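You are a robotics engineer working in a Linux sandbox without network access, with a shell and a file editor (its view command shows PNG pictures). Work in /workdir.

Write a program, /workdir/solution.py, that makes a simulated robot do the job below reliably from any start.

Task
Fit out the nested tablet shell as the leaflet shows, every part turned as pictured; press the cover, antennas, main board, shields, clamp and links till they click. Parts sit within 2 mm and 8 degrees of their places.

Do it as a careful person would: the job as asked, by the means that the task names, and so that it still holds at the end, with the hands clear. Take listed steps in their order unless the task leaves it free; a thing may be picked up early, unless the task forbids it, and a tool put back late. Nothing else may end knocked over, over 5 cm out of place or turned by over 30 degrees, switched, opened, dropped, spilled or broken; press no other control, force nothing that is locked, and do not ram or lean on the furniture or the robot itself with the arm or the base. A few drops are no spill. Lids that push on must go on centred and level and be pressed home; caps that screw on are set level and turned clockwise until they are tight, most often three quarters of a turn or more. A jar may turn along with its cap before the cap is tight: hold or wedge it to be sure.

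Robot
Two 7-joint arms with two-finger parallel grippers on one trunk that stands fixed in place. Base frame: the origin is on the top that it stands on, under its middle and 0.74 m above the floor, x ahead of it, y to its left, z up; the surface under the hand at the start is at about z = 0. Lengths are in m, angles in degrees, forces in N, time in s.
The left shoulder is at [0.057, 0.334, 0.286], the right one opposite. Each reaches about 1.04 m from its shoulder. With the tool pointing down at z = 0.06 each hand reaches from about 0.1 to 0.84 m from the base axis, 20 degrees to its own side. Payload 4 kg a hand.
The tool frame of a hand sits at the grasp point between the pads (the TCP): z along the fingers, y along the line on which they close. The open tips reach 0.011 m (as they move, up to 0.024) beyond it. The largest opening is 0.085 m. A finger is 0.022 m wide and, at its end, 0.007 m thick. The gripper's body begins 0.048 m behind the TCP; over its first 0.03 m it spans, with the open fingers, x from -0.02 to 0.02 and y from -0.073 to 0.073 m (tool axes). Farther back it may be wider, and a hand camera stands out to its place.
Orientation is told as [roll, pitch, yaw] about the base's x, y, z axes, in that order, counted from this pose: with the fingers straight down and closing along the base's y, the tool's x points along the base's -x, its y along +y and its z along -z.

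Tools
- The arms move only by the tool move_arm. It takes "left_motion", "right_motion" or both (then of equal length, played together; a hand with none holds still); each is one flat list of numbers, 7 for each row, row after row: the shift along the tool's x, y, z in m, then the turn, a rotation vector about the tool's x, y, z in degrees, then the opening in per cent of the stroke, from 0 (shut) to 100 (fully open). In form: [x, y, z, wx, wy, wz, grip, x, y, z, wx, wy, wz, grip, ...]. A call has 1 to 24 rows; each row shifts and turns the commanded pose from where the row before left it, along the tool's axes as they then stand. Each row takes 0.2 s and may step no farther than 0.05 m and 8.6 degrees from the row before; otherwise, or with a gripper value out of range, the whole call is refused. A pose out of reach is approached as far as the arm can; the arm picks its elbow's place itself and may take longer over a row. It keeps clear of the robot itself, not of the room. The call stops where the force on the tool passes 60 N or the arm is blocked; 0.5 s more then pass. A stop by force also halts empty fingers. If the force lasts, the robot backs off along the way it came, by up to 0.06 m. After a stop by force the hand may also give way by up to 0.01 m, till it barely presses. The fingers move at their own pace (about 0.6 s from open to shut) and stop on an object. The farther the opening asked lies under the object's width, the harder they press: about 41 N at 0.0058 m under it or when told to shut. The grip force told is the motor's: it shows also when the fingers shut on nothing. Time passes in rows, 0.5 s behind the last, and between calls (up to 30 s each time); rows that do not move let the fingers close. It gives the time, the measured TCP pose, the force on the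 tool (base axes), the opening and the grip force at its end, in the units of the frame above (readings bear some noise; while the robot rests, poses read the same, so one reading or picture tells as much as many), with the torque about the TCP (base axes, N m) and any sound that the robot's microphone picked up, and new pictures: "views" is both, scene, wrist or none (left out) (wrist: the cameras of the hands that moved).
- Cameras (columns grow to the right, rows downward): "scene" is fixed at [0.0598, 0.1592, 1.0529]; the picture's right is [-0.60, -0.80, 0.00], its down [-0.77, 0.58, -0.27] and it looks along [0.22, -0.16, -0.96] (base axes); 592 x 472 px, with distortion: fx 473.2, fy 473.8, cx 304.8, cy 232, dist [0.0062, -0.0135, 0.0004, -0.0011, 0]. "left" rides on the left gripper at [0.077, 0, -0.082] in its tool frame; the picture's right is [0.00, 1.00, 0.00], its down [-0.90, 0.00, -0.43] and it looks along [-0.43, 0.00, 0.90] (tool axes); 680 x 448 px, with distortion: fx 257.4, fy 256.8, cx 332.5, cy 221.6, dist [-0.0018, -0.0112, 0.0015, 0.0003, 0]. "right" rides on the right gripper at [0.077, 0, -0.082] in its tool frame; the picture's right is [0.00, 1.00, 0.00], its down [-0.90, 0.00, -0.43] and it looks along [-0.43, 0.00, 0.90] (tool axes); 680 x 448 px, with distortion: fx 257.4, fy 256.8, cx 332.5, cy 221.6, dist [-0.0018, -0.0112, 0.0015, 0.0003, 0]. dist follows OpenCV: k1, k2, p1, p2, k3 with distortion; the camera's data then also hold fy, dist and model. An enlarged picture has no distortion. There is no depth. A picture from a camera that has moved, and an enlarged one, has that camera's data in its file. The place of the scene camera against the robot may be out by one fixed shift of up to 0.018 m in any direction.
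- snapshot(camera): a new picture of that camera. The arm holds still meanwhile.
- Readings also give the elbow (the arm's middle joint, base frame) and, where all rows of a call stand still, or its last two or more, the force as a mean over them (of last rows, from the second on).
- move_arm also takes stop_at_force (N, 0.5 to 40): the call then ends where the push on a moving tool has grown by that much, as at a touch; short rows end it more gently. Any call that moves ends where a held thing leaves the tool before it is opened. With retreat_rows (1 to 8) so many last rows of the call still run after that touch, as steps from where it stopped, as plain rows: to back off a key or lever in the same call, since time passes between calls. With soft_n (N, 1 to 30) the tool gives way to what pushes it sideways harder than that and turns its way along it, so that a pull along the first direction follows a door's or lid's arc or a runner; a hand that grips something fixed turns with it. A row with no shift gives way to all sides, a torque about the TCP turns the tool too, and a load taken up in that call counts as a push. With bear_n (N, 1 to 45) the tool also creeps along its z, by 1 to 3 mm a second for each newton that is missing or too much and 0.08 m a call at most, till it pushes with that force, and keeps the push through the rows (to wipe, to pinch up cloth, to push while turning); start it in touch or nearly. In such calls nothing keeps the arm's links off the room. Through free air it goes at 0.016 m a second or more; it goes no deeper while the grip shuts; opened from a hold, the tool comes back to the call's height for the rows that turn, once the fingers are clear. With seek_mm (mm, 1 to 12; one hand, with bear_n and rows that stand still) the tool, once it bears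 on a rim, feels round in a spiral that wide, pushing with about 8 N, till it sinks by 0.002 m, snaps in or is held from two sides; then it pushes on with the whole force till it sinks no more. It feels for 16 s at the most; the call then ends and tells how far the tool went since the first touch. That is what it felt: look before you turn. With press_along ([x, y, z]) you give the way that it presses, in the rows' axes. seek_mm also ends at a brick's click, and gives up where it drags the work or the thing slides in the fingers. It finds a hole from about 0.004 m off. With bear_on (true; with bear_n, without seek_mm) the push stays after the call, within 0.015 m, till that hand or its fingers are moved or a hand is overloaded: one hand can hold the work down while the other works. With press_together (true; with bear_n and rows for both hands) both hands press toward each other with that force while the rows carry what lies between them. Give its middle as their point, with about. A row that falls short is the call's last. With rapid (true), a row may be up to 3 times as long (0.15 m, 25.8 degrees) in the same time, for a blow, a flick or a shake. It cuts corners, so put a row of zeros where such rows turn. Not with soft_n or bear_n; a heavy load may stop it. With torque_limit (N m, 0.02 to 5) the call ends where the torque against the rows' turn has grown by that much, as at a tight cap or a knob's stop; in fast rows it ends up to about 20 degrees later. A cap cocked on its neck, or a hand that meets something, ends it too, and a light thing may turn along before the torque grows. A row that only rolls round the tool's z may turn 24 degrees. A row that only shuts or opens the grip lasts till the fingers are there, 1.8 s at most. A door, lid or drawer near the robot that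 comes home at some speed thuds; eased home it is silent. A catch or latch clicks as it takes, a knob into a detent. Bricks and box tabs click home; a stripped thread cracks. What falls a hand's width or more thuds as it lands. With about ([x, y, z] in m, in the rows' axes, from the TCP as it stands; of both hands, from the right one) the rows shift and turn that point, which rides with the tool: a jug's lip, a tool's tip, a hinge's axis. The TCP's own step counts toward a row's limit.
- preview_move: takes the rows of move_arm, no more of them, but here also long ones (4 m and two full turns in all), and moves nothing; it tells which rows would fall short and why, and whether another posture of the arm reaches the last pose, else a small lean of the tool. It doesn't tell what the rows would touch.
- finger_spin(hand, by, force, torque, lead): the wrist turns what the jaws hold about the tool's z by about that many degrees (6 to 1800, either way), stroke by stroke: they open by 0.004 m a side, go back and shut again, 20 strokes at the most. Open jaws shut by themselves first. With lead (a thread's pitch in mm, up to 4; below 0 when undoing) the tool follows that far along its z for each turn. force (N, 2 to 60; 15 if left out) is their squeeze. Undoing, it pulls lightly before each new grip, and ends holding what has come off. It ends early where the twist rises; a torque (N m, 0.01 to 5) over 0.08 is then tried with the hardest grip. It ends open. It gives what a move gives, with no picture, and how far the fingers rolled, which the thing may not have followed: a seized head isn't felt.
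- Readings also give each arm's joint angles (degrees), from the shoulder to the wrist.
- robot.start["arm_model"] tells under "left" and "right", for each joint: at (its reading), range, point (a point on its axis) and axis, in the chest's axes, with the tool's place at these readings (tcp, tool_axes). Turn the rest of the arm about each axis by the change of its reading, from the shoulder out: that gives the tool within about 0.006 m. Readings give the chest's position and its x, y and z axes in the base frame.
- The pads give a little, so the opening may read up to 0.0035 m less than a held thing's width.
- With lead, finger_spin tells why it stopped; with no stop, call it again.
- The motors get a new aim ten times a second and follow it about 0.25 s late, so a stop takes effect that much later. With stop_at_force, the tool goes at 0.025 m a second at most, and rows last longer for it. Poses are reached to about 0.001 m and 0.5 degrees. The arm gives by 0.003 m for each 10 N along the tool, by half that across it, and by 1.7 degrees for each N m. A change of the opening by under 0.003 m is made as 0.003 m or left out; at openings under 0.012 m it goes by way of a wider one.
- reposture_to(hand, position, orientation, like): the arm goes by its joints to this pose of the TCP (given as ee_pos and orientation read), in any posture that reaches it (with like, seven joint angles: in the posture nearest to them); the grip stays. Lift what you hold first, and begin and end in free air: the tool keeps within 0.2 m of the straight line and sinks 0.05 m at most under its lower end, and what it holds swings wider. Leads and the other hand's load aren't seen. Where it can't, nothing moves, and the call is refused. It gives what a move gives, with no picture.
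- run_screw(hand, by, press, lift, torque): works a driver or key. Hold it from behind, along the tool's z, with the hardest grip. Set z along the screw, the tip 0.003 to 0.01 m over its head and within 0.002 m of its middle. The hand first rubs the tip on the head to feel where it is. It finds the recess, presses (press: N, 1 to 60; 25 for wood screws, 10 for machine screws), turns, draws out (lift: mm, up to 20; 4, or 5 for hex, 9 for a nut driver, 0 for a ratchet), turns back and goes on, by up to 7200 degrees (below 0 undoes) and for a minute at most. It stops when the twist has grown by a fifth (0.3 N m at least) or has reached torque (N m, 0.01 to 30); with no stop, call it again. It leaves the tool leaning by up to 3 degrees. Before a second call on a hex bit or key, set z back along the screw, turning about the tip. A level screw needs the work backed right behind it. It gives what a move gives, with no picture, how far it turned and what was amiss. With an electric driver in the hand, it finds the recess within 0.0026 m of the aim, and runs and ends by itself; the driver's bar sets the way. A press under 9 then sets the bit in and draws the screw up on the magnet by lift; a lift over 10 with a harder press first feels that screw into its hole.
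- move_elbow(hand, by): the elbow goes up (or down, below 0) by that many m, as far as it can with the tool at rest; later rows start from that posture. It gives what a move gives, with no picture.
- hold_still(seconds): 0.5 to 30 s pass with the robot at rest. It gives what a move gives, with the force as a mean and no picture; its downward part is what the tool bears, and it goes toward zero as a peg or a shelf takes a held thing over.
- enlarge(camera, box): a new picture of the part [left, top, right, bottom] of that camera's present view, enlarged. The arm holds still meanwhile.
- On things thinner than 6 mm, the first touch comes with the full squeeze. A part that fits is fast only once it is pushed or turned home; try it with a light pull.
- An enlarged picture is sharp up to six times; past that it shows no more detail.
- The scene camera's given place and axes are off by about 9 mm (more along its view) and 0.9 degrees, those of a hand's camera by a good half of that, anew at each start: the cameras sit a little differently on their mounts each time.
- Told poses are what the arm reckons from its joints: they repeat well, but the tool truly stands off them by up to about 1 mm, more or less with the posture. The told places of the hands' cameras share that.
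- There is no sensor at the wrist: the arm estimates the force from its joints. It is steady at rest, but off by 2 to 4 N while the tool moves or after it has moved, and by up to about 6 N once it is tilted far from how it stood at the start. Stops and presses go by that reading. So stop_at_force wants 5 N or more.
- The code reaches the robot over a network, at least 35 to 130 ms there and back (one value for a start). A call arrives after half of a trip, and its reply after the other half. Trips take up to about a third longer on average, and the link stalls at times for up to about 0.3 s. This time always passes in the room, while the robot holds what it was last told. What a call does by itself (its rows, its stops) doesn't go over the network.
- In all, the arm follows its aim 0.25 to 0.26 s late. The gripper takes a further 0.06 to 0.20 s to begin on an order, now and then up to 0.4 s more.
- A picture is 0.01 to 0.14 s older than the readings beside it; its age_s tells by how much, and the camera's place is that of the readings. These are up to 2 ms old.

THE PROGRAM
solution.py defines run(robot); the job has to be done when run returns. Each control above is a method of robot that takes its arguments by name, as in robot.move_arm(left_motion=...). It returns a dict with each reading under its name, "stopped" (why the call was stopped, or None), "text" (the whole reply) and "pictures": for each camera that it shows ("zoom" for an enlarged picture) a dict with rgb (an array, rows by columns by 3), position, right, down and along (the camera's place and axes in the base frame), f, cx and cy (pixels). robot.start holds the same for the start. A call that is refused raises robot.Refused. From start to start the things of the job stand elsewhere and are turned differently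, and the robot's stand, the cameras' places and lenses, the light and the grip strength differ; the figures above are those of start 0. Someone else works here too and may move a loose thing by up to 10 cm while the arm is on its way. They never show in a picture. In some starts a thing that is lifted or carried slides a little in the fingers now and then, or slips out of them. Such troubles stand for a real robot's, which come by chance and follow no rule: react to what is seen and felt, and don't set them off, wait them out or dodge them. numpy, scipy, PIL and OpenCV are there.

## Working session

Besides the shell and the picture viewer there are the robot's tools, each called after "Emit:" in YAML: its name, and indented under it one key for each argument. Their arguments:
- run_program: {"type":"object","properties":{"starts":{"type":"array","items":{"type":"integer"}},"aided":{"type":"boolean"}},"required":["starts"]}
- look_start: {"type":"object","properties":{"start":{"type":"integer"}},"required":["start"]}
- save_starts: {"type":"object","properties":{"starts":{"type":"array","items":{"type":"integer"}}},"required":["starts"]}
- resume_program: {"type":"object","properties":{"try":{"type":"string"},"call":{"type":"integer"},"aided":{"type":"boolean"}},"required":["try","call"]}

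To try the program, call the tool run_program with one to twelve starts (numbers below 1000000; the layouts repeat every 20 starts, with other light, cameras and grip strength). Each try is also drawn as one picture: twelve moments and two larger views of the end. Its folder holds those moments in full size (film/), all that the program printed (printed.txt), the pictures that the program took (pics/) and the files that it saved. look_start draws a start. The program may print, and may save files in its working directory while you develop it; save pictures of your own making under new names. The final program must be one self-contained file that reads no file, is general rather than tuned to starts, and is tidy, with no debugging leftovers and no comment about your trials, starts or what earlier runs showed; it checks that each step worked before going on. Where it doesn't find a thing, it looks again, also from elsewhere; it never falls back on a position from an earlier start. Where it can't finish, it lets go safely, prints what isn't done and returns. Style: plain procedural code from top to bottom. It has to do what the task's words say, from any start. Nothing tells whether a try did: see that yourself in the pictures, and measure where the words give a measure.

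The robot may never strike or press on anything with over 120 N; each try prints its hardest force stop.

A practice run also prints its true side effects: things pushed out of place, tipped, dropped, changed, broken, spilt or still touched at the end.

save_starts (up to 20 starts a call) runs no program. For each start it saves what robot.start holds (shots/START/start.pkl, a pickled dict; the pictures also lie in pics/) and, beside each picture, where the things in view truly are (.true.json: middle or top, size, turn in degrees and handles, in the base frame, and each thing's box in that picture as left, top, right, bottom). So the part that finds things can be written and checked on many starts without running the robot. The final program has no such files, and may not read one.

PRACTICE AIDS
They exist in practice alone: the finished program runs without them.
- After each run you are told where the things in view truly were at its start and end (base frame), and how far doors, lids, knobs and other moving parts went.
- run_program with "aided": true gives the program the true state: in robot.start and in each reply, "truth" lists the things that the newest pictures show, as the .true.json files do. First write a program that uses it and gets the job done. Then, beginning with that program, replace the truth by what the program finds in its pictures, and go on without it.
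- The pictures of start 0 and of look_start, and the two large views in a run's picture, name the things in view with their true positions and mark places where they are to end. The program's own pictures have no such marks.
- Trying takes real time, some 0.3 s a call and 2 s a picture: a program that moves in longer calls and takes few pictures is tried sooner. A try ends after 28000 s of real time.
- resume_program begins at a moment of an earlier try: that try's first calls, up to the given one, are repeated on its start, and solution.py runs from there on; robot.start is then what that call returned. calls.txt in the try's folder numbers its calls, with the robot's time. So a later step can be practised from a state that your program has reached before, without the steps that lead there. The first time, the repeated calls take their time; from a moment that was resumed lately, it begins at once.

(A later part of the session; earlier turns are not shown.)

```bash
cd /workdir && ls && ls runs | tail -30 && du -sh runs && wc -l src/*.py
```

```text
a_bak_src_062
ba1.py
ba2.py
bak_src_020
bak_src_023
bak_src_024
bak_src_031
bak_src_033
bak_src_034
bak_src_044
bak_src_049
base.py
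dev1.py
dev2.py
dev3.py
dev4.py
dev5.py
devlib.py
ds.py
dv.py
exp
geo.py
h1.py
h2.py
ld.py
lg.py
lg.sh
lg2.sh
m1.py
m2.py
mk.sh
mont.py
old_handling.txt
p1.py
p2.py
p3.py
p4.py
p5.py
p6.py
pics
runs
s1.py
s10.py
s11.py
s12.py
s13.py
s14.py
s15.py
s16.py
s17.py
s18.py
s19.py
s2.py
s20.py
s21.py
s22.py
s23.py
s24.py
s25.py
s26.py
s27.py
s28.py
s29.py
s3.py
s30.py
s31.py
s32.py
s33.py
s34.py
s35.py
s36.py
s37.py
s38.py
s39.py
s4.py
s40.py
s41.py
s42.py
s43.py
s44.py
s45.py
s46.py
s47.py
s48.py
s5.py
s6.py
s7.py
s8.py
s9.py
sh.sh
shellpnp.py
shots
solution.py
src
start0
t1.py
t2.py
t3.py
t4.py
t5.py
t9.py
v
056_start257
056_start259
057_start260
057_start261
057_start262
057_start263
057_start264
057_start265
057_start266
057_start267
057_start268
057_start269
057_start270
057_start271
058_start241
059_start241
060_start241
061_start241
062_start245
062_start260
062_start267
062_start268
063_start261
063_start263
063_start264
063_start265
063_start266
063_start268
063_start270
063_start271
6.5G	runs
  448 src/a_motion.py
  154 src/b_shell.py
  298 src/c_parts.py
  328 src/d_plan.py
  270 src/e_look.py
  179 src/f_handle.py
  192 src/g_run.py
 1869 total
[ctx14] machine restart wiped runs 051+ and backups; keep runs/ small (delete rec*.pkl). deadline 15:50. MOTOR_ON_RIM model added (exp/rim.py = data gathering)
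```

```bash
cd /workdir && cat src/a_motion.py src/b_shell.py
```

```text
"""Fits out the nested tablet shell in the order of the leaflet.

Each hand camera is first fitted to the brass inserts of the shell, and both mats are looked over for the parts.
Each part is then measured in two close pictures, carried to its seat, looked at there and pressed home.
A part that is lost on the way is looked for, turned upright if it has tumbled, and taken anew.
Lengths are in mm, angles in degrees and forces in N.
"""
from collections import Counter, namedtuple
from functools import lru_cache
from itertools import product
from types import SimpleNamespace

import cv2
import numpy as np
from scipy.ndimage import gaussian_filter1d, maximum_filter1d
from scipy.optimize import least_squares
from scipy.spatial.transform import Rotation

# A frame maps its own points to the base: origin + axes @ point.
Frame = namedtuple("Frame", "origin axes")
# A pose of a hand: its TCP, its turn about the vertical, its lean about the closing line and the slope of that line.
Pose = namedtuple("Pose", "position yaw lean roll", defaults=[0.0, 0.0])

UP = np.array([0.0, 0.0, 1.0])
ORIGIN = Frame(np.zeros(3), np.eye(3))
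FINGERS_DOWN = np.diag([-1.0, 1.0, -1.0])
STROKE = 85.0
CLEAR_HEIGHT = 65.0
UPPER_ARM, FOREARM, WRIST_BEHIND = 420.8, 314.3, 309.5
WRIST_REACH = (252.0, 715.0)
LEAST_SHOULDER_BEND, LEAST_WRIST_BEND = np.radians([12, 5])
WRIST_DEAD_ZONE = 25.0
# How far the fingertips reach beyond the TCP at these openings.
TIP_GAPS = [0.0, 12.0, 21.0, 30.0, 45.0, 50.5, 69.0, 85.0]
TIP_REACH = [23.9, 24.0, 23.8, 23.3, 21.6, 20.6, 16.3, 10.8]
# The outermost points of a hand in its tool frame: fingertips, knuckles, camera and wrist.
HAND_OUTLINE = np.array([(x, y * side, z) for side in (-1, 1) for x, y, z in (
    (11, 40, 20), (-11, 40, 20), (20, 73, -48), (-20, 73, -48), (98, 20, -68), (50, 50, -140), (-50, 50, -140))])
CAMERA_SEAT = np.array([77.0, 0.0, -82.0])
# Ways to look at a point: so many degrees further ahead, so many aside, and with the hand leaning so.
OTHER_SIGHTS = [(0, 0, 0), (-12, 0, 0), (13, 0, 0), (26, 0, 0), (0, 12, 0), (0, -12, 0), (0, 24, 0), (0, -24, 0),
                (16, 0, -15), (26, 0, -25), (18, 24, -15), (18, -24, -15), (36, 0, -35), (30, 24, -30), (30, -24, -30)]


class Trouble(Exception):
    """A step did not work out."""


class Missing(Trouble):
    """A part is not where it was thought to be."""


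class OutOfSight(Missing):
    """A hand cannot bring its camera over a place."""


# ---------------------------------------------------------------- geometry

def turn(axis, degrees):
    return Rotation.from_euler(axis, degrees, degrees=True).as_matrix()


def small_turn(vector):
    return Rotation.from_rotvec(vector, degrees=True).as_matrix()


def wrap(degrees, period=360.0):
    return (degrees + period / 2) % period - period / 2


def leg(hypotenuse, other_leg):
    return np.sqrt(max(hypotenuse ** 2 - other_leg ** 2, 0))


def level_frame(x, y, z, yaw):
    return Frame(np.array([x, y, z], float), turn("z", yaw))


def yaw_of(frame):
    return np.degrees(np.arctan2(frame.axes[1, 0], frame.axes[0, 0]))


def tilt_of(frame):
    return np.degrees(np.arccos(np.clip(frame.axes[2, 2], -1, 1)))


def outward(frame, points):
    return frame.origin + np.asarray(points, float) @ frame.axes.T


def inward(frame, points):
    return (np.asarray(points, float) - frame.origin) @ frame.axes


def compose(outer, inner):
    return Frame(outward(outer, inner.origin), outer.axes @ inner.axes)


def relative(outer, frame):
    return Frame(inward(outer, frame.origin), outer.axes.T @ frame.axes)


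def at_level(frame, level):
    return frame._replace(origin=np.array([*frame.origin[:2], level]))


def levelled(frame):
    return level_frame(*frame.origin, yaw_of(frame))


def nudged(frame, change):
    return compose(frame, Frame(np.asarray(change[:3], float), small_turn(change[3:])))


def corners(half_x, half_y, z=0.0):
    return np.array([[-half_x, -half_y, z], [half_x, -half_y, z], [half_x, half_y, z], [-half_x, half_y, z]])


def lowest_level(frame, size):
    return outward(frame, corners(size[0] / 2, size[1] / 2))[:, 2].min()


# ---------------------------------------------------------------- moving the hands

def tool_frame(pose):
    return Frame(np.asarray(pose.position, float), turn("ZYX", pose[1:]) @ FINGERS_DOWN)


def pose_of(tool):
    return Pose(tool.origin, *Rotation.from_matrix(tool.axes @ FINGERS_DOWN).as_euler("ZYX", degrees=True))


def raised(pose, by):
    return pose._replace(position=pose.position + UP * by)


def at_height(pose, z):
    return raised(pose, z - pose.position[2])


def make_hand(robot, name):
    """The record of one arm: its readings, its last aim and what is known of its camera."""
    start = robot.start
    shoulder = np.add(start["chest position"], start["arm_model"][name]["point"][1]) * 1000
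    hand = SimpleNamespace(robot=robot, name=name, side=1 if name == "left" else -1, shoulder=shoulder,
                           opening=STROKE, tip_error=0.0, shell=None, parked=False, clicked=False)
    take_reading(hand, start)
    hand.aim = hand.tool
    hand.lens = start["pictures"][name]
    hand.mount = relative(hand.tool, told_camera(hand.lens))
    hand.mount_error = ORIGIN
    pose = pose_of(hand.tool)
    winding = bearing(hand, pose) + 180 - hand.side * hand.joints[6]
    hand.pose = pose._replace(yaw=winding + wrap(pose.yaw - winding))
    return hand


def take_reading(hand, reply):
    axes = turn("xyz", reply[hand.name + "_orientation"]) @ FINGERS_DOWN
    hand.tool = Frame(np.array(reply[hand.name + "_ee_pos"]) * 1000, axes)
    hand.gap = reply[hand.name + "_finger_gap"] * 1000
    hand.squeeze = reply[hand.name + "_gripper_force"]
    hand.force = np.array(reply[hand.name + "_contact_force"])
    hand.joints = reply[hand.name + "_joint angles"]
    hand.clicked |= "snap" in reply["text"] or "click" in reply["text"]


def tip_reach(hand, gap):
    return np.interp(gap, TIP_GAPS, TIP_REACH) + hand.tip_error


def wrist_from_shoulder(hand, pose):
    return outward(tool_frame(pose), [0, 0, -WRIST_BEHIND]) - hand.shoulder


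def bearing(hand, pose):
    x, y, _ = wrist_from_shoulder(hand, pose)
    return np.degrees(np.arctan2(y, x))


def unwound(hand, pose):
    """The same pose with its yaw counted so that the last joint stays inside its range on the way."""
    base = bearing(hand, pose)
    return pose._replace(yaw=base + (pose.yaw - base) % 360)


def clear_of_room(hand, pose):
    """Whether the hand keeps off the leaflet that leans behind the shell, and off the ends of the bench."""
    if hand.shell is None:
        return True
    x, y, z = inward(hand.shell, outward(tool_frame(pose), HAND_OUTLINE)).T
    return bool(np.all((np.abs(x) < 640) & (y < np.where(np.abs(x) < 290, 135 + z / 2, 350))))


def clear_of_other_arm(hand, pose):
    """Whether the wrist keeps off the other arm, which leans forward when it is parked, and the hand off its foot."""
    tool, foot = tool_frame(pose), hand.shoulder[:2] * [1, -1]
    return (np.linalg.norm(outward(tool, [0, 0, -WRIST_BEHIND])[:2] - foot - [35, 0]) > 128
            and np.linalg.norm(outward(tool, HAND_OUTLINE)[:, :2] - foot, axis=1).min() > 80)


def out_of_range(hand, pose):
    """How far the wrist is too far out (above 0) or too far in (below 0).
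    Too far in is also where the upper arm would stand upright, or the hand come in line with the forearm."""
    x, y, z = wrist_from_shoulder(hand, pose)
    radius = np.hypot(x, y)
    near, far = (leg(reach, z) for reach in WRIST_REACH)
    upper, fore = LEAST_SHOULDER_BEND, LEAST_WRIST_BEND + np.arcsin(tool_frame(pose).axes[:2, 2] @ [x, y] / radius)
    near = max(near, UPPER_ARM * np.sin(upper) + leg(FOREARM, UPPER_ARM * np.cos(upper) - z),
               FOREARM * np.sin(fore) + leg(UPPER_ARM, FOREARM * np.cos(fore) + z))
    return radius - np.clip(radius, near, far)


def within_reach(hand, pose):
    return (out_of_range(hand, pose) == 0 and clear_of_room(hand, pose) and clear_of_other_arm(hand, pose)
            and abs(wrap(pose.yaw - bearing(hand, pose))) >= WRIST_DEAD_ZONE)


def path(hand, start, goal, step, angle):
    """Tool frames from start to goal: a straight line, bent where the wrist would come too near or too far."""
    at_ends = [0, out_of_range(hand, start), out_of_range(hand, goal)]
    line = np.linspace([*start.position, *start[1:]], [*goal.position, *goal[1:]], 40)
    for row in line[1:-1]:
        pose = Pose(row[:3], *row[3:])
        excess = out_of_range(hand, pose)
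        row[:3] -= turn("z", bearing(hand, pose))[:, 0] * (excess - np.clip(excess, min(at_ends), max(at_ends)))
    steps = np.diff(line, axis=0)
    lengths = np.maximum(np.linalg.norm(steps[:, :3], axis=1) / step, np.linalg.norm(steps[:, 3:], axis=1) / angle)
    gone = np.cumsum([0, *(lengths + 1e-9)])
    stops = np.linspace(0, gone[-1], int(np.ceil(gone[-1])) + 1)[1:]
    rows = np.column_stack([np.interp(stops, gone, column) for column in line.T])
    return [tool_frame(Pose(row[:3], *row[3:])) for row in rows]


def rows_along(start, frames, opening):
    rows = []
    for before, frame in zip([start] + frames, frames):
        step = relative(before, frame)
        spin = Rotation.from_matrix(step.axes).as_rotvec(degrees=True)
        rows += [*(step.origin / 1000), *spin, np.clip(100 * opening / STROKE, 0, 100)]
    return [float(value) for value in rows]


def send(hand, frames, **options):
    """Moves the tool through these frames; gives the reason if it stops short."""
    hand.parked = False
    for first in range(0, len(frames), 24):
        batch = frames[first:first + 24]
        motion = {hand.name + "_motion": rows_along(hand.aim, batch, hand.opening)}
        reply = hand.robot.move_arm(**motion, views="none", **options)
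        take_reading(hand, reply)
        hand.aim = batch[-1]
        if reply["stopped"] or "out of reach" in reply["text"]:
            hand.aim, hand.pose = hand.tool, unwound(hand, pose_of(hand.tool))
            return reply["stopped"] or "out of reach"
    return None


def trust_reading(hand, share):
    """In free air the measured pose tells where the robot's own aim lies."""
    error = relative(hand.aim, hand.tool)
    spin = Rotation.from_matrix(error.axes).as_rotvec(degrees=True)
    hand.aim = compose(hand.aim, Frame(error.origin * share, small_turn(spin * share)))


def move(hand, goal, step=35.0, **options):
    """One move to the goal, which may end in contact."""
    goal = unwound(hand, goal)
    frames = path(hand, hand.pose, goal, step, 7.5)
    hand.pose = goal
    return send(hand, frames, **options)


def go(hand, goal, step=35.0, across=5.0, upward=5.0):
    """Moves through free air and checks that the hand got there; it aims anew till it is within these bounds."""
    for _ in range(12):
        drift = 5 + 0.02 * np.linalg.norm(goal.position - hand.pose.position)
        stopped = move(hand, goal, step)
        miss = hand.tool.origin - goal.position
        if stopped or np.linalg.norm(miss) > drift or np.linalg.norm(hand.force) > 15:
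            raise Trouble(f"the {hand.name} hand did not get through ({stopped or 'something holds it back'})")
        trust_reading(hand, 1 - 1.2 / max(np.linalg.norm(miss), 2))
        if np.all(np.abs(miss) <= [across, across, upward]):
            break


def stages(hand, goal, height):
    """The poses on the way to a goal: up to a free height, across, and down."""
    height = max(height, min(goal.position[2], hand.pose.position[2]))
    return ([at_height(hand.pose, height)] * int(hand.pose.position[2] < height - 1)
            + [at_height(goal, height)] * int(goal.position[2] < height) + [goal])


def travel(hand, goal, height=CLEAR_HEIGHT):
    for pose in stages(hand, goal, height):
        go(hand, pose)


def set_opening(hand, opening):
    hand.opening = opening
    send(hand, [hand.aim])


def can_follow(hand, poses):
    """Whether the arm can travel to the first of these poses and go on through the others, clear of the rest of the robot."""
    def frames_through(poses, coarseness):
        poses = [unwound(hand, pose) for pose in poses]
        return [frame for start, goal in zip(poses, poses[1:])
                for frame in path(hand, start, goal, 35 * coarseness, 7.5 * coarseness)]

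    if not (all(within_reach(hand, pose) for pose in poses)
            and all(clear_of_room(hand, pose_of(frame)) for frame in frames_through(poses, 4))):
        return False
    for coarseness in (1, 2, 3, 5, 8):
        frames = frames_through([hand.pose, *stages(hand, poses[0], CLEAR_HEIGHT), *poses[1:]], coarseness)
        if len(frames) <= 24:
            break
    motion = {hand.name + "_motion": rows_along(hand.aim, frames[:24], hand.opening)}
    try:
        return "fall short" not in hand.robot.preview_move(**motion)["text"]
    except hand.robot.Refused:
        return False


def askew(hand, degrees):
    """Whether the elbow has wandered to one side by so much, or over the shoulder."""
    return abs(hand.joints[2]) > degrees or hand.joints[1] < 0


def park(hand):
    """Takes the hand high up in front of its shoulder, clear of the work and of the other arm, with the elbow upright."""
    if hand.parked:
        return
    poses = {angle: Pose(hand.shoulder + turn("z", hand.side * angle) @ [405, 0, 195], 180.0) for angle in (0, 10, 20)}
    angle = max(angle for angle, pose in poses.items() if angle == 0 or hand.shell and within_reach(hand, pose))
    move(hand, at_height(hand.pose, max(hand.pose.position[2], 110.0)))
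    move(hand, poses[angle])
    if askew(hand, 25) or hand.pose.position[2] != poses[angle].position[2]:
        try:
            take_reading(hand, hand.robot.reposture_to(hand=hand.name, position=list(poses[angle].position / 1000),
                                                       orientation=[0, 0, 180], like=[-angle, 15, 0, 58, 0, 107, angle]))
        except hand.robot.Refused:
            take_reading(hand, hand.robot.move_elbow(hand=hand.name, by=0.2))
        hand.aim, hand.pose = hand.tool, unwound(hand, pose_of(hand.tool))
    if np.linalg.norm(hand.tool.origin - poses[angle].position) > 20:
        raise Trouble(f"the {hand.name} hand does not get out of the way")
    hand.parked = True


def take_turn(hand, hands):
    """Gives the bench to one hand."""
    for each in sorted(hands, key=lambda each: each is hand):
        if each is not hand or askew(each, 55):
            park(each)


# ---------------------------------------------------------------- pictures

def told_camera(picture):
    left, _, right = np.linalg.svd(np.array([picture["right"], picture["down"], picture["along"]]).T)
    return Frame(np.array(picture["position"]) * 1000, left @ right)


def make_view(hand, picture):
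    """A picture with its camera's frame; the camera's place is reckoned from the TCP, on which it rides."""
    axes = told_camera(picture).axes
    told = Frame(hand.tool.origin + axes @ hand.mount.axes.T @ hand.mount.origin, axes)
    return SimpleNamespace(image=picture["rgb"], told=told, camera=compose(told, hand.mount_error), tool=hand.tool,
                           focal=np.array([picture["f"], picture.get("fy", picture["f"])]), dist=picture.get("dist"),
                           centre=np.array([picture["cx"], picture["cy"]]) - 0.5)


def project(view, points):
    seen = inward(view.camera, points)
    flat = seen[..., :2] / np.maximum(seen[..., 2:], 1.0)
    if view.dist is not None:
        k1, k2, p1, p2, k3 = view.dist
        x, y = flat[..., 0], flat[..., 1]
        r2 = np.minimum(x * x + y * y, 3.0)
        radial = 1 + r2 * (k1 + r2 * (k2 + r2 * k3))
        flat = np.stack([x * radial + 2 * p1 * x * y + p2 * (r2 + 2 * x * x),
                         y * radial + p1 * (r2 + 2 * y * y) + 2 * p2 * x * y], -1)
    return flat * view.focal + view.centre


def sample(view, points):
    """The colours at a grid of points, and which of them lie in the picture."""
    pixels = project(view, points).astype(np.float32)
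    height, width = view.image.shape[:2]
    inside = np.all((pixels > 1) & (pixels < [width - 2, height - 2]), -1)
    colours = cv2.remap(view.image.astype(np.float32), pixels[..., 0], pixels[..., 1], cv2.INTER_LINEAR)
    return colours, inside


def plan_grid(half_x, half_y, pitch):
    x = np.arange(-round(half_x / pitch), round(half_x / pitch) + 1) * pitch
    y = np.arange(-round(half_y / pitch), round(half_y / pitch) + 1) * pitch
    return np.stack(np.broadcast_arrays(x[None, :], y[:, None], 0.0), -1)


def wide_view(hand):
    return make_view(hand, hand.robot.snapshot(camera=hand.name)["pictures"][hand.name])


def close_view(hand, points):
    """An enlarged picture that takes in these points, as far as the camera sees them, once the arm is at rest."""
    take_reading(hand, hand.robot.hold_still(seconds=0.5))
    whole = make_view(hand, hand.lens)
    whole.camera = compose(compose(hand.tool, hand.mount), hand.mount_error)
    pixels = project(whole, points)
    size = np.array(whole.image.shape[1::-1])
    low, high = np.clip(pixels.min(0), 0, size), np.clip(pixels.max(0), 0, size)
    extent = np.maximum(high - low, size / 6)
    low = np.clip((low + high - extent) / 2, 0, size - extent)
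    box = [int(value) for value in (*low, *(low + extent))]
    return make_view(hand, hand.robot.enlarge(camera=hand.name, box=box)["pictures"]["zoom"])


def pose_to_see(point, yaw, lean, height, ahead, aside):
    """The pose at which the camera sees the point so many degrees ahead of straight down, and so many aside."""
    sight = turn("z", yaw) @ [np.tan(np.radians(ahead)), np.tan(np.radians(aside)), -1]
    camera = point - sight * (height - CAMERA_SEAT[2] - point[2])
    return Pose(camera - outward(tool_frame(Pose(ORIGIN.origin, yaw, lean)), CAMERA_SEAT), yaw, lean)


def across_body(hand, pose):
    """By how many degrees the arm reaches farther over to the other side than is easy."""
    return max(-hand.side * bearing(hand, pose) - 65, 0)


def viewpoints(hand, point, yaw, height, ahead=7, turns=(0, 45, -45, 90, -90, 135, -135, 180)):
    """The poses from which the camera sees a point, each with how far it is from the one asked for."""
    options = []
    for turned, higher, (further, aside, lean) in product(turns, (0, 40, 80, 120, 160), OTHER_SIGHTS):
        pose = pose_to_see(point, yaw + turned, lean, height + higher, ahead + further, aside)
        if within_reach(hand, pose):
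            degrees = abs(aside) + abs(further) - lean / 2 + across_body(hand, pose)
            options.append((abs(turned) / 90 + higher / 40 + degrees / 11, pose))
    return options


def go_to_look(hand, options):
    """Goes with open fingers to the cheapest of these poses that the arm can get to."""
    for _, pose in sorted(options, key=lambda option: option[0])[:12]:
        if can_follow(hand, [pose]):
            hand.opening = STROKE
            return travel(hand, pose)
    raise OutOfSight(f"the {hand.name} camera cannot get there")

# ---------------------------------------------------------------- the shell

FLOOR = 13.5
BOSSES = np.array([(-22, -67), (12, -67), (72, -66), (110, -64), (-111, -30), (-111, 30),
                   (20, 67), (72, 66), (110, 64)], float)
BOSSES = np.column_stack([BOSSES, np.full(len(BOSSES), 2.75)])


def spot_rectangle(grey, grid, half, bands, step):
    """Where a rectangle fits a plan picture best, and how well; 'bands' tells how bright it is up to how far out."""
    reach = np.hypot(*half) + max(bands)
    points = plan_grid(reach, reach, np.linalg.norm(grid[0, 1] - grid[0, 0]))
    best = (0.0, None)
    for yaw in np.arange(-180, 0, step):
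        band = np.digitize((np.abs(points @ turn("z", yaw))[..., :2] - half).max(-1), list(bands))
        pattern = np.float32([*bands.values(), 0])[band]
        fit = cv2.matchTemplate(np.float32(grey), pattern, cv2.TM_CCOEFF_NORMED, mask=np.float32(band < len(bands)))
        fit[~np.isfinite(fit) | (fit > 1)] = 0
        row, column = np.add(np.unravel_index(fit.argmax(), fit.shape), len(points) // 2)
        if fit.max() > best[0]:
            best = (fit.max(), level_frame(*grid[row, column], yaw))
    return best


def spot_nest(view):
    """The rough frame of the nest, a light rim round a dark shell, up to half a turn."""
    grid = plan_grid(350, 650, 2.0) + [*view.camera.origin[:2], FLOOR]
    colours, inside = sample(view, grid)
    grey = np.where(inside, colours.min(-1), np.median(colours[inside]))
    fit, nest = spot_rectangle(grey, grid, (118, 73), {0: 0.0, 14: 1.0, 24: 0.1}, 3.0)
    if fit < 0.5:
        raise Trouble("the nest does not show")
    return nest


def peak_offset(before, at, after):
    return 0.5 * (before - after) / np.minimum(before - 2 * at + after, -1e-9)


def find_bosses(view, shell, search):
    """The shell's brass inserts that show in the view: their numbers and the rays to them."""
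    pitch, half = 0.15, 18
    radius = np.linalg.norm(plan_grid(half * pitch, half * pitch, pitch), axis=-1)
    ring = cv2.GaussianBlur(((radius > 0.7) & (radius < 1.65)).astype(np.float32), (0, 0), 1.5)
    numbers, rays = [], []
    for number, boss in enumerate(BOSSES):
        grid = outward(shell, boss + plan_grid(search + half * pitch, search + half * pitch, pitch))
        colours, inside = sample(view, grid)
        brass = colours[..., 0] - colours[..., 2] + 0.3 * colours.mean(-1)
        fit = cv2.matchTemplate(brass, ring, cv2.TM_CCOEFF_NORMED)
        fit *= cv2.erode(inside.astype(np.uint8), np.ones(ring.shape, np.uint8))[half:-half, half:-half]
        row, column = np.unravel_index(fit.argmax(), fit.shape)
        if fit[row, column] > 0.78 and 0 < min(row, column) and max(row, column) < len(fit) - 1:
            fine = [peak_offset(*fit[row, column - 1:column + 2]), peak_offset(*fit[row - 1:row + 2, column]), 0]
            ray = inward(view.camera, grid[row + half, column + half] + shell.axes @ fine * pitch)
            numbers.append(number)
            rays.append(ray[:2] / ray[2])
    return np.array(numbers, int), np.reshape(rays, (-1, 2))


def boss_misses(camera, shell, numbers, rays):
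    """How far, in mm across the line of sight, the inserts lie from the rays to them."""
    seen = inward(camera, outward(shell, BOSSES[numbers]))
    return seen[:, :2] - rays * seen[:, 2:]


def adjust_camera(hand, sightings):
    """Fits the camera's true seat on the hand and the shell's frame to all sightings of the inserts."""
    def unpack(values):
        mount_error = Frame(values[:3], small_turn(values[3:6]))
        shell = level_frame(*(hand.shell.origin + [*values[6:8], 0]), yaw_of(hand.shell) + values[8])
        return mount_error, shell, values[9:].reshape(-1, 6)

    def misses(values):
        mount_error, shell, arm_errors = unpack(values)
        found = []
        for (told, numbers, rays), error in zip(sightings, arm_errors):
            camera = compose(told, mount_error)
            camera = Frame(camera.origin + error[:3], small_turn(error[3:]) @ camera.axes)
            found.append(boss_misses(camera, shell, numbers, rays).ravel() / 0.05)
        priors = [values[:3] / 6, values[3:6] / 0.6, (arm_errors / [0.3, 0.3, 0.2, 0.06, 0.06, 0.03]).ravel()]
        return np.concatenate(found + priors)

    solution = least_squares(misses, np.zeros(9 + 6 * len(sightings)), loss="soft_l1", f_scale=2.0)
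    hand.mount_error, hand.shell, _ = unpack(solution.x)
    return 0.05 * np.median(np.abs(solution.fun[:sum(rays.size for _, _, rays in sightings)]))


def calibrate(hand, shell):
    """Looks at the shell from several sides, to learn where it and this hand's camera truly are."""
    hand.shell, sightings = shell, []
    for angle, height in ((0, 170), (45, 220), (90, 210), (135, 220), (180, 170), (225, 220), (270, 210), (315, 220)):
        if len(sightings) == 5:
            break
        try:
            yaw = yaw_of(shell) % 180 - 90 + hand.side * angle
            go_to_look(hand, viewpoints(hand, hand.shell.origin, yaw, height, turns=[0]))
        except OutOfSight:
            continue
        view = close_view(hand, outward(hand.shell, corners(130, 85)))
        options = [hand.shell]
        if not sightings:
            options.append(compose(hand.shell, level_frame(0, 0, 0, 180)))
        results = [find_bosses(view, option, 13.0) for option in options]
        best = int(np.argmax([len(numbers) for numbers, _ in results]))
        if len(results[best][0]) >= (4 if sightings else 6):
            hand.shell = options[best]
            sightings.append((view.told, *results[best]))
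            miss = adjust_camera(hand, sightings)
    if len(sightings) < 3 or miss > 0.15:
        raise Trouble(f"the {hand.name} camera does not see the shell well enough")


def feel_floor(hand):
    """Touches the shell's floor with the shut fingers, which tells their true height."""
    for spot in ((19, 31, 0), (19, -31, 0), (-73, 0, 0)):
        for angle in (90, 180):
            above = Pose(outward(hand.shell, spot) + UP * (TIP_REACH[0] + 4), yaw_of(hand.shell) + angle * hand.side)
            if can_follow(hand, [above]):
                hand.opening = 0.0
                travel(hand, above, 90.0)
                move(hand, raised(above, -6.5), step=1.5)
                hand.tip_error = hand.tool.origin[2] + 0.1 - FLOOR - TIP_REACH[0]
                move(hand, raised(above, 30))
                if abs(hand.tip_error) > 1.8:
                    raise Trouble("the shell's floor is not where the camera sees it")
                return
    raise Trouble(f"the {hand.name} hand does not reach the shell")


def find_shell(hands):
    """Looks down from several places until the nest shows, and fits both arms to the shell in it."""
    for x, y in ((400, 100), (400, -100), (400, 300), (400, -300), (460, 150), (360, -100)):
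        hand = hands[0] if y > 0 else hands[1]
        pose = Pose(np.array([x, y, 340.0]), 0.0, 15.0)
        pose = pose._replace(yaw=hand.side * max(0, hand.side * bearing(hand, pose) + 35))
        try:
            take_turn(hand, hands)
            if not can_follow(hand, [pose]):
                continue
            travel(hand, pose, 250.0)
            shell = spot_nest(wide_view(hand))
            for each in sorted(hands, key=lambda each: each.parked):
                take_turn(each, hands)
                calibrate(each, shell)
                feel_floor(each)
                shell = each.shell
            return
        except Trouble as trouble:
            print(f"{trouble}; looking from elsewhere")
            for each in hands:
                each.shell = None
    raise Trouble("the shell is nowhere to be seen")
```

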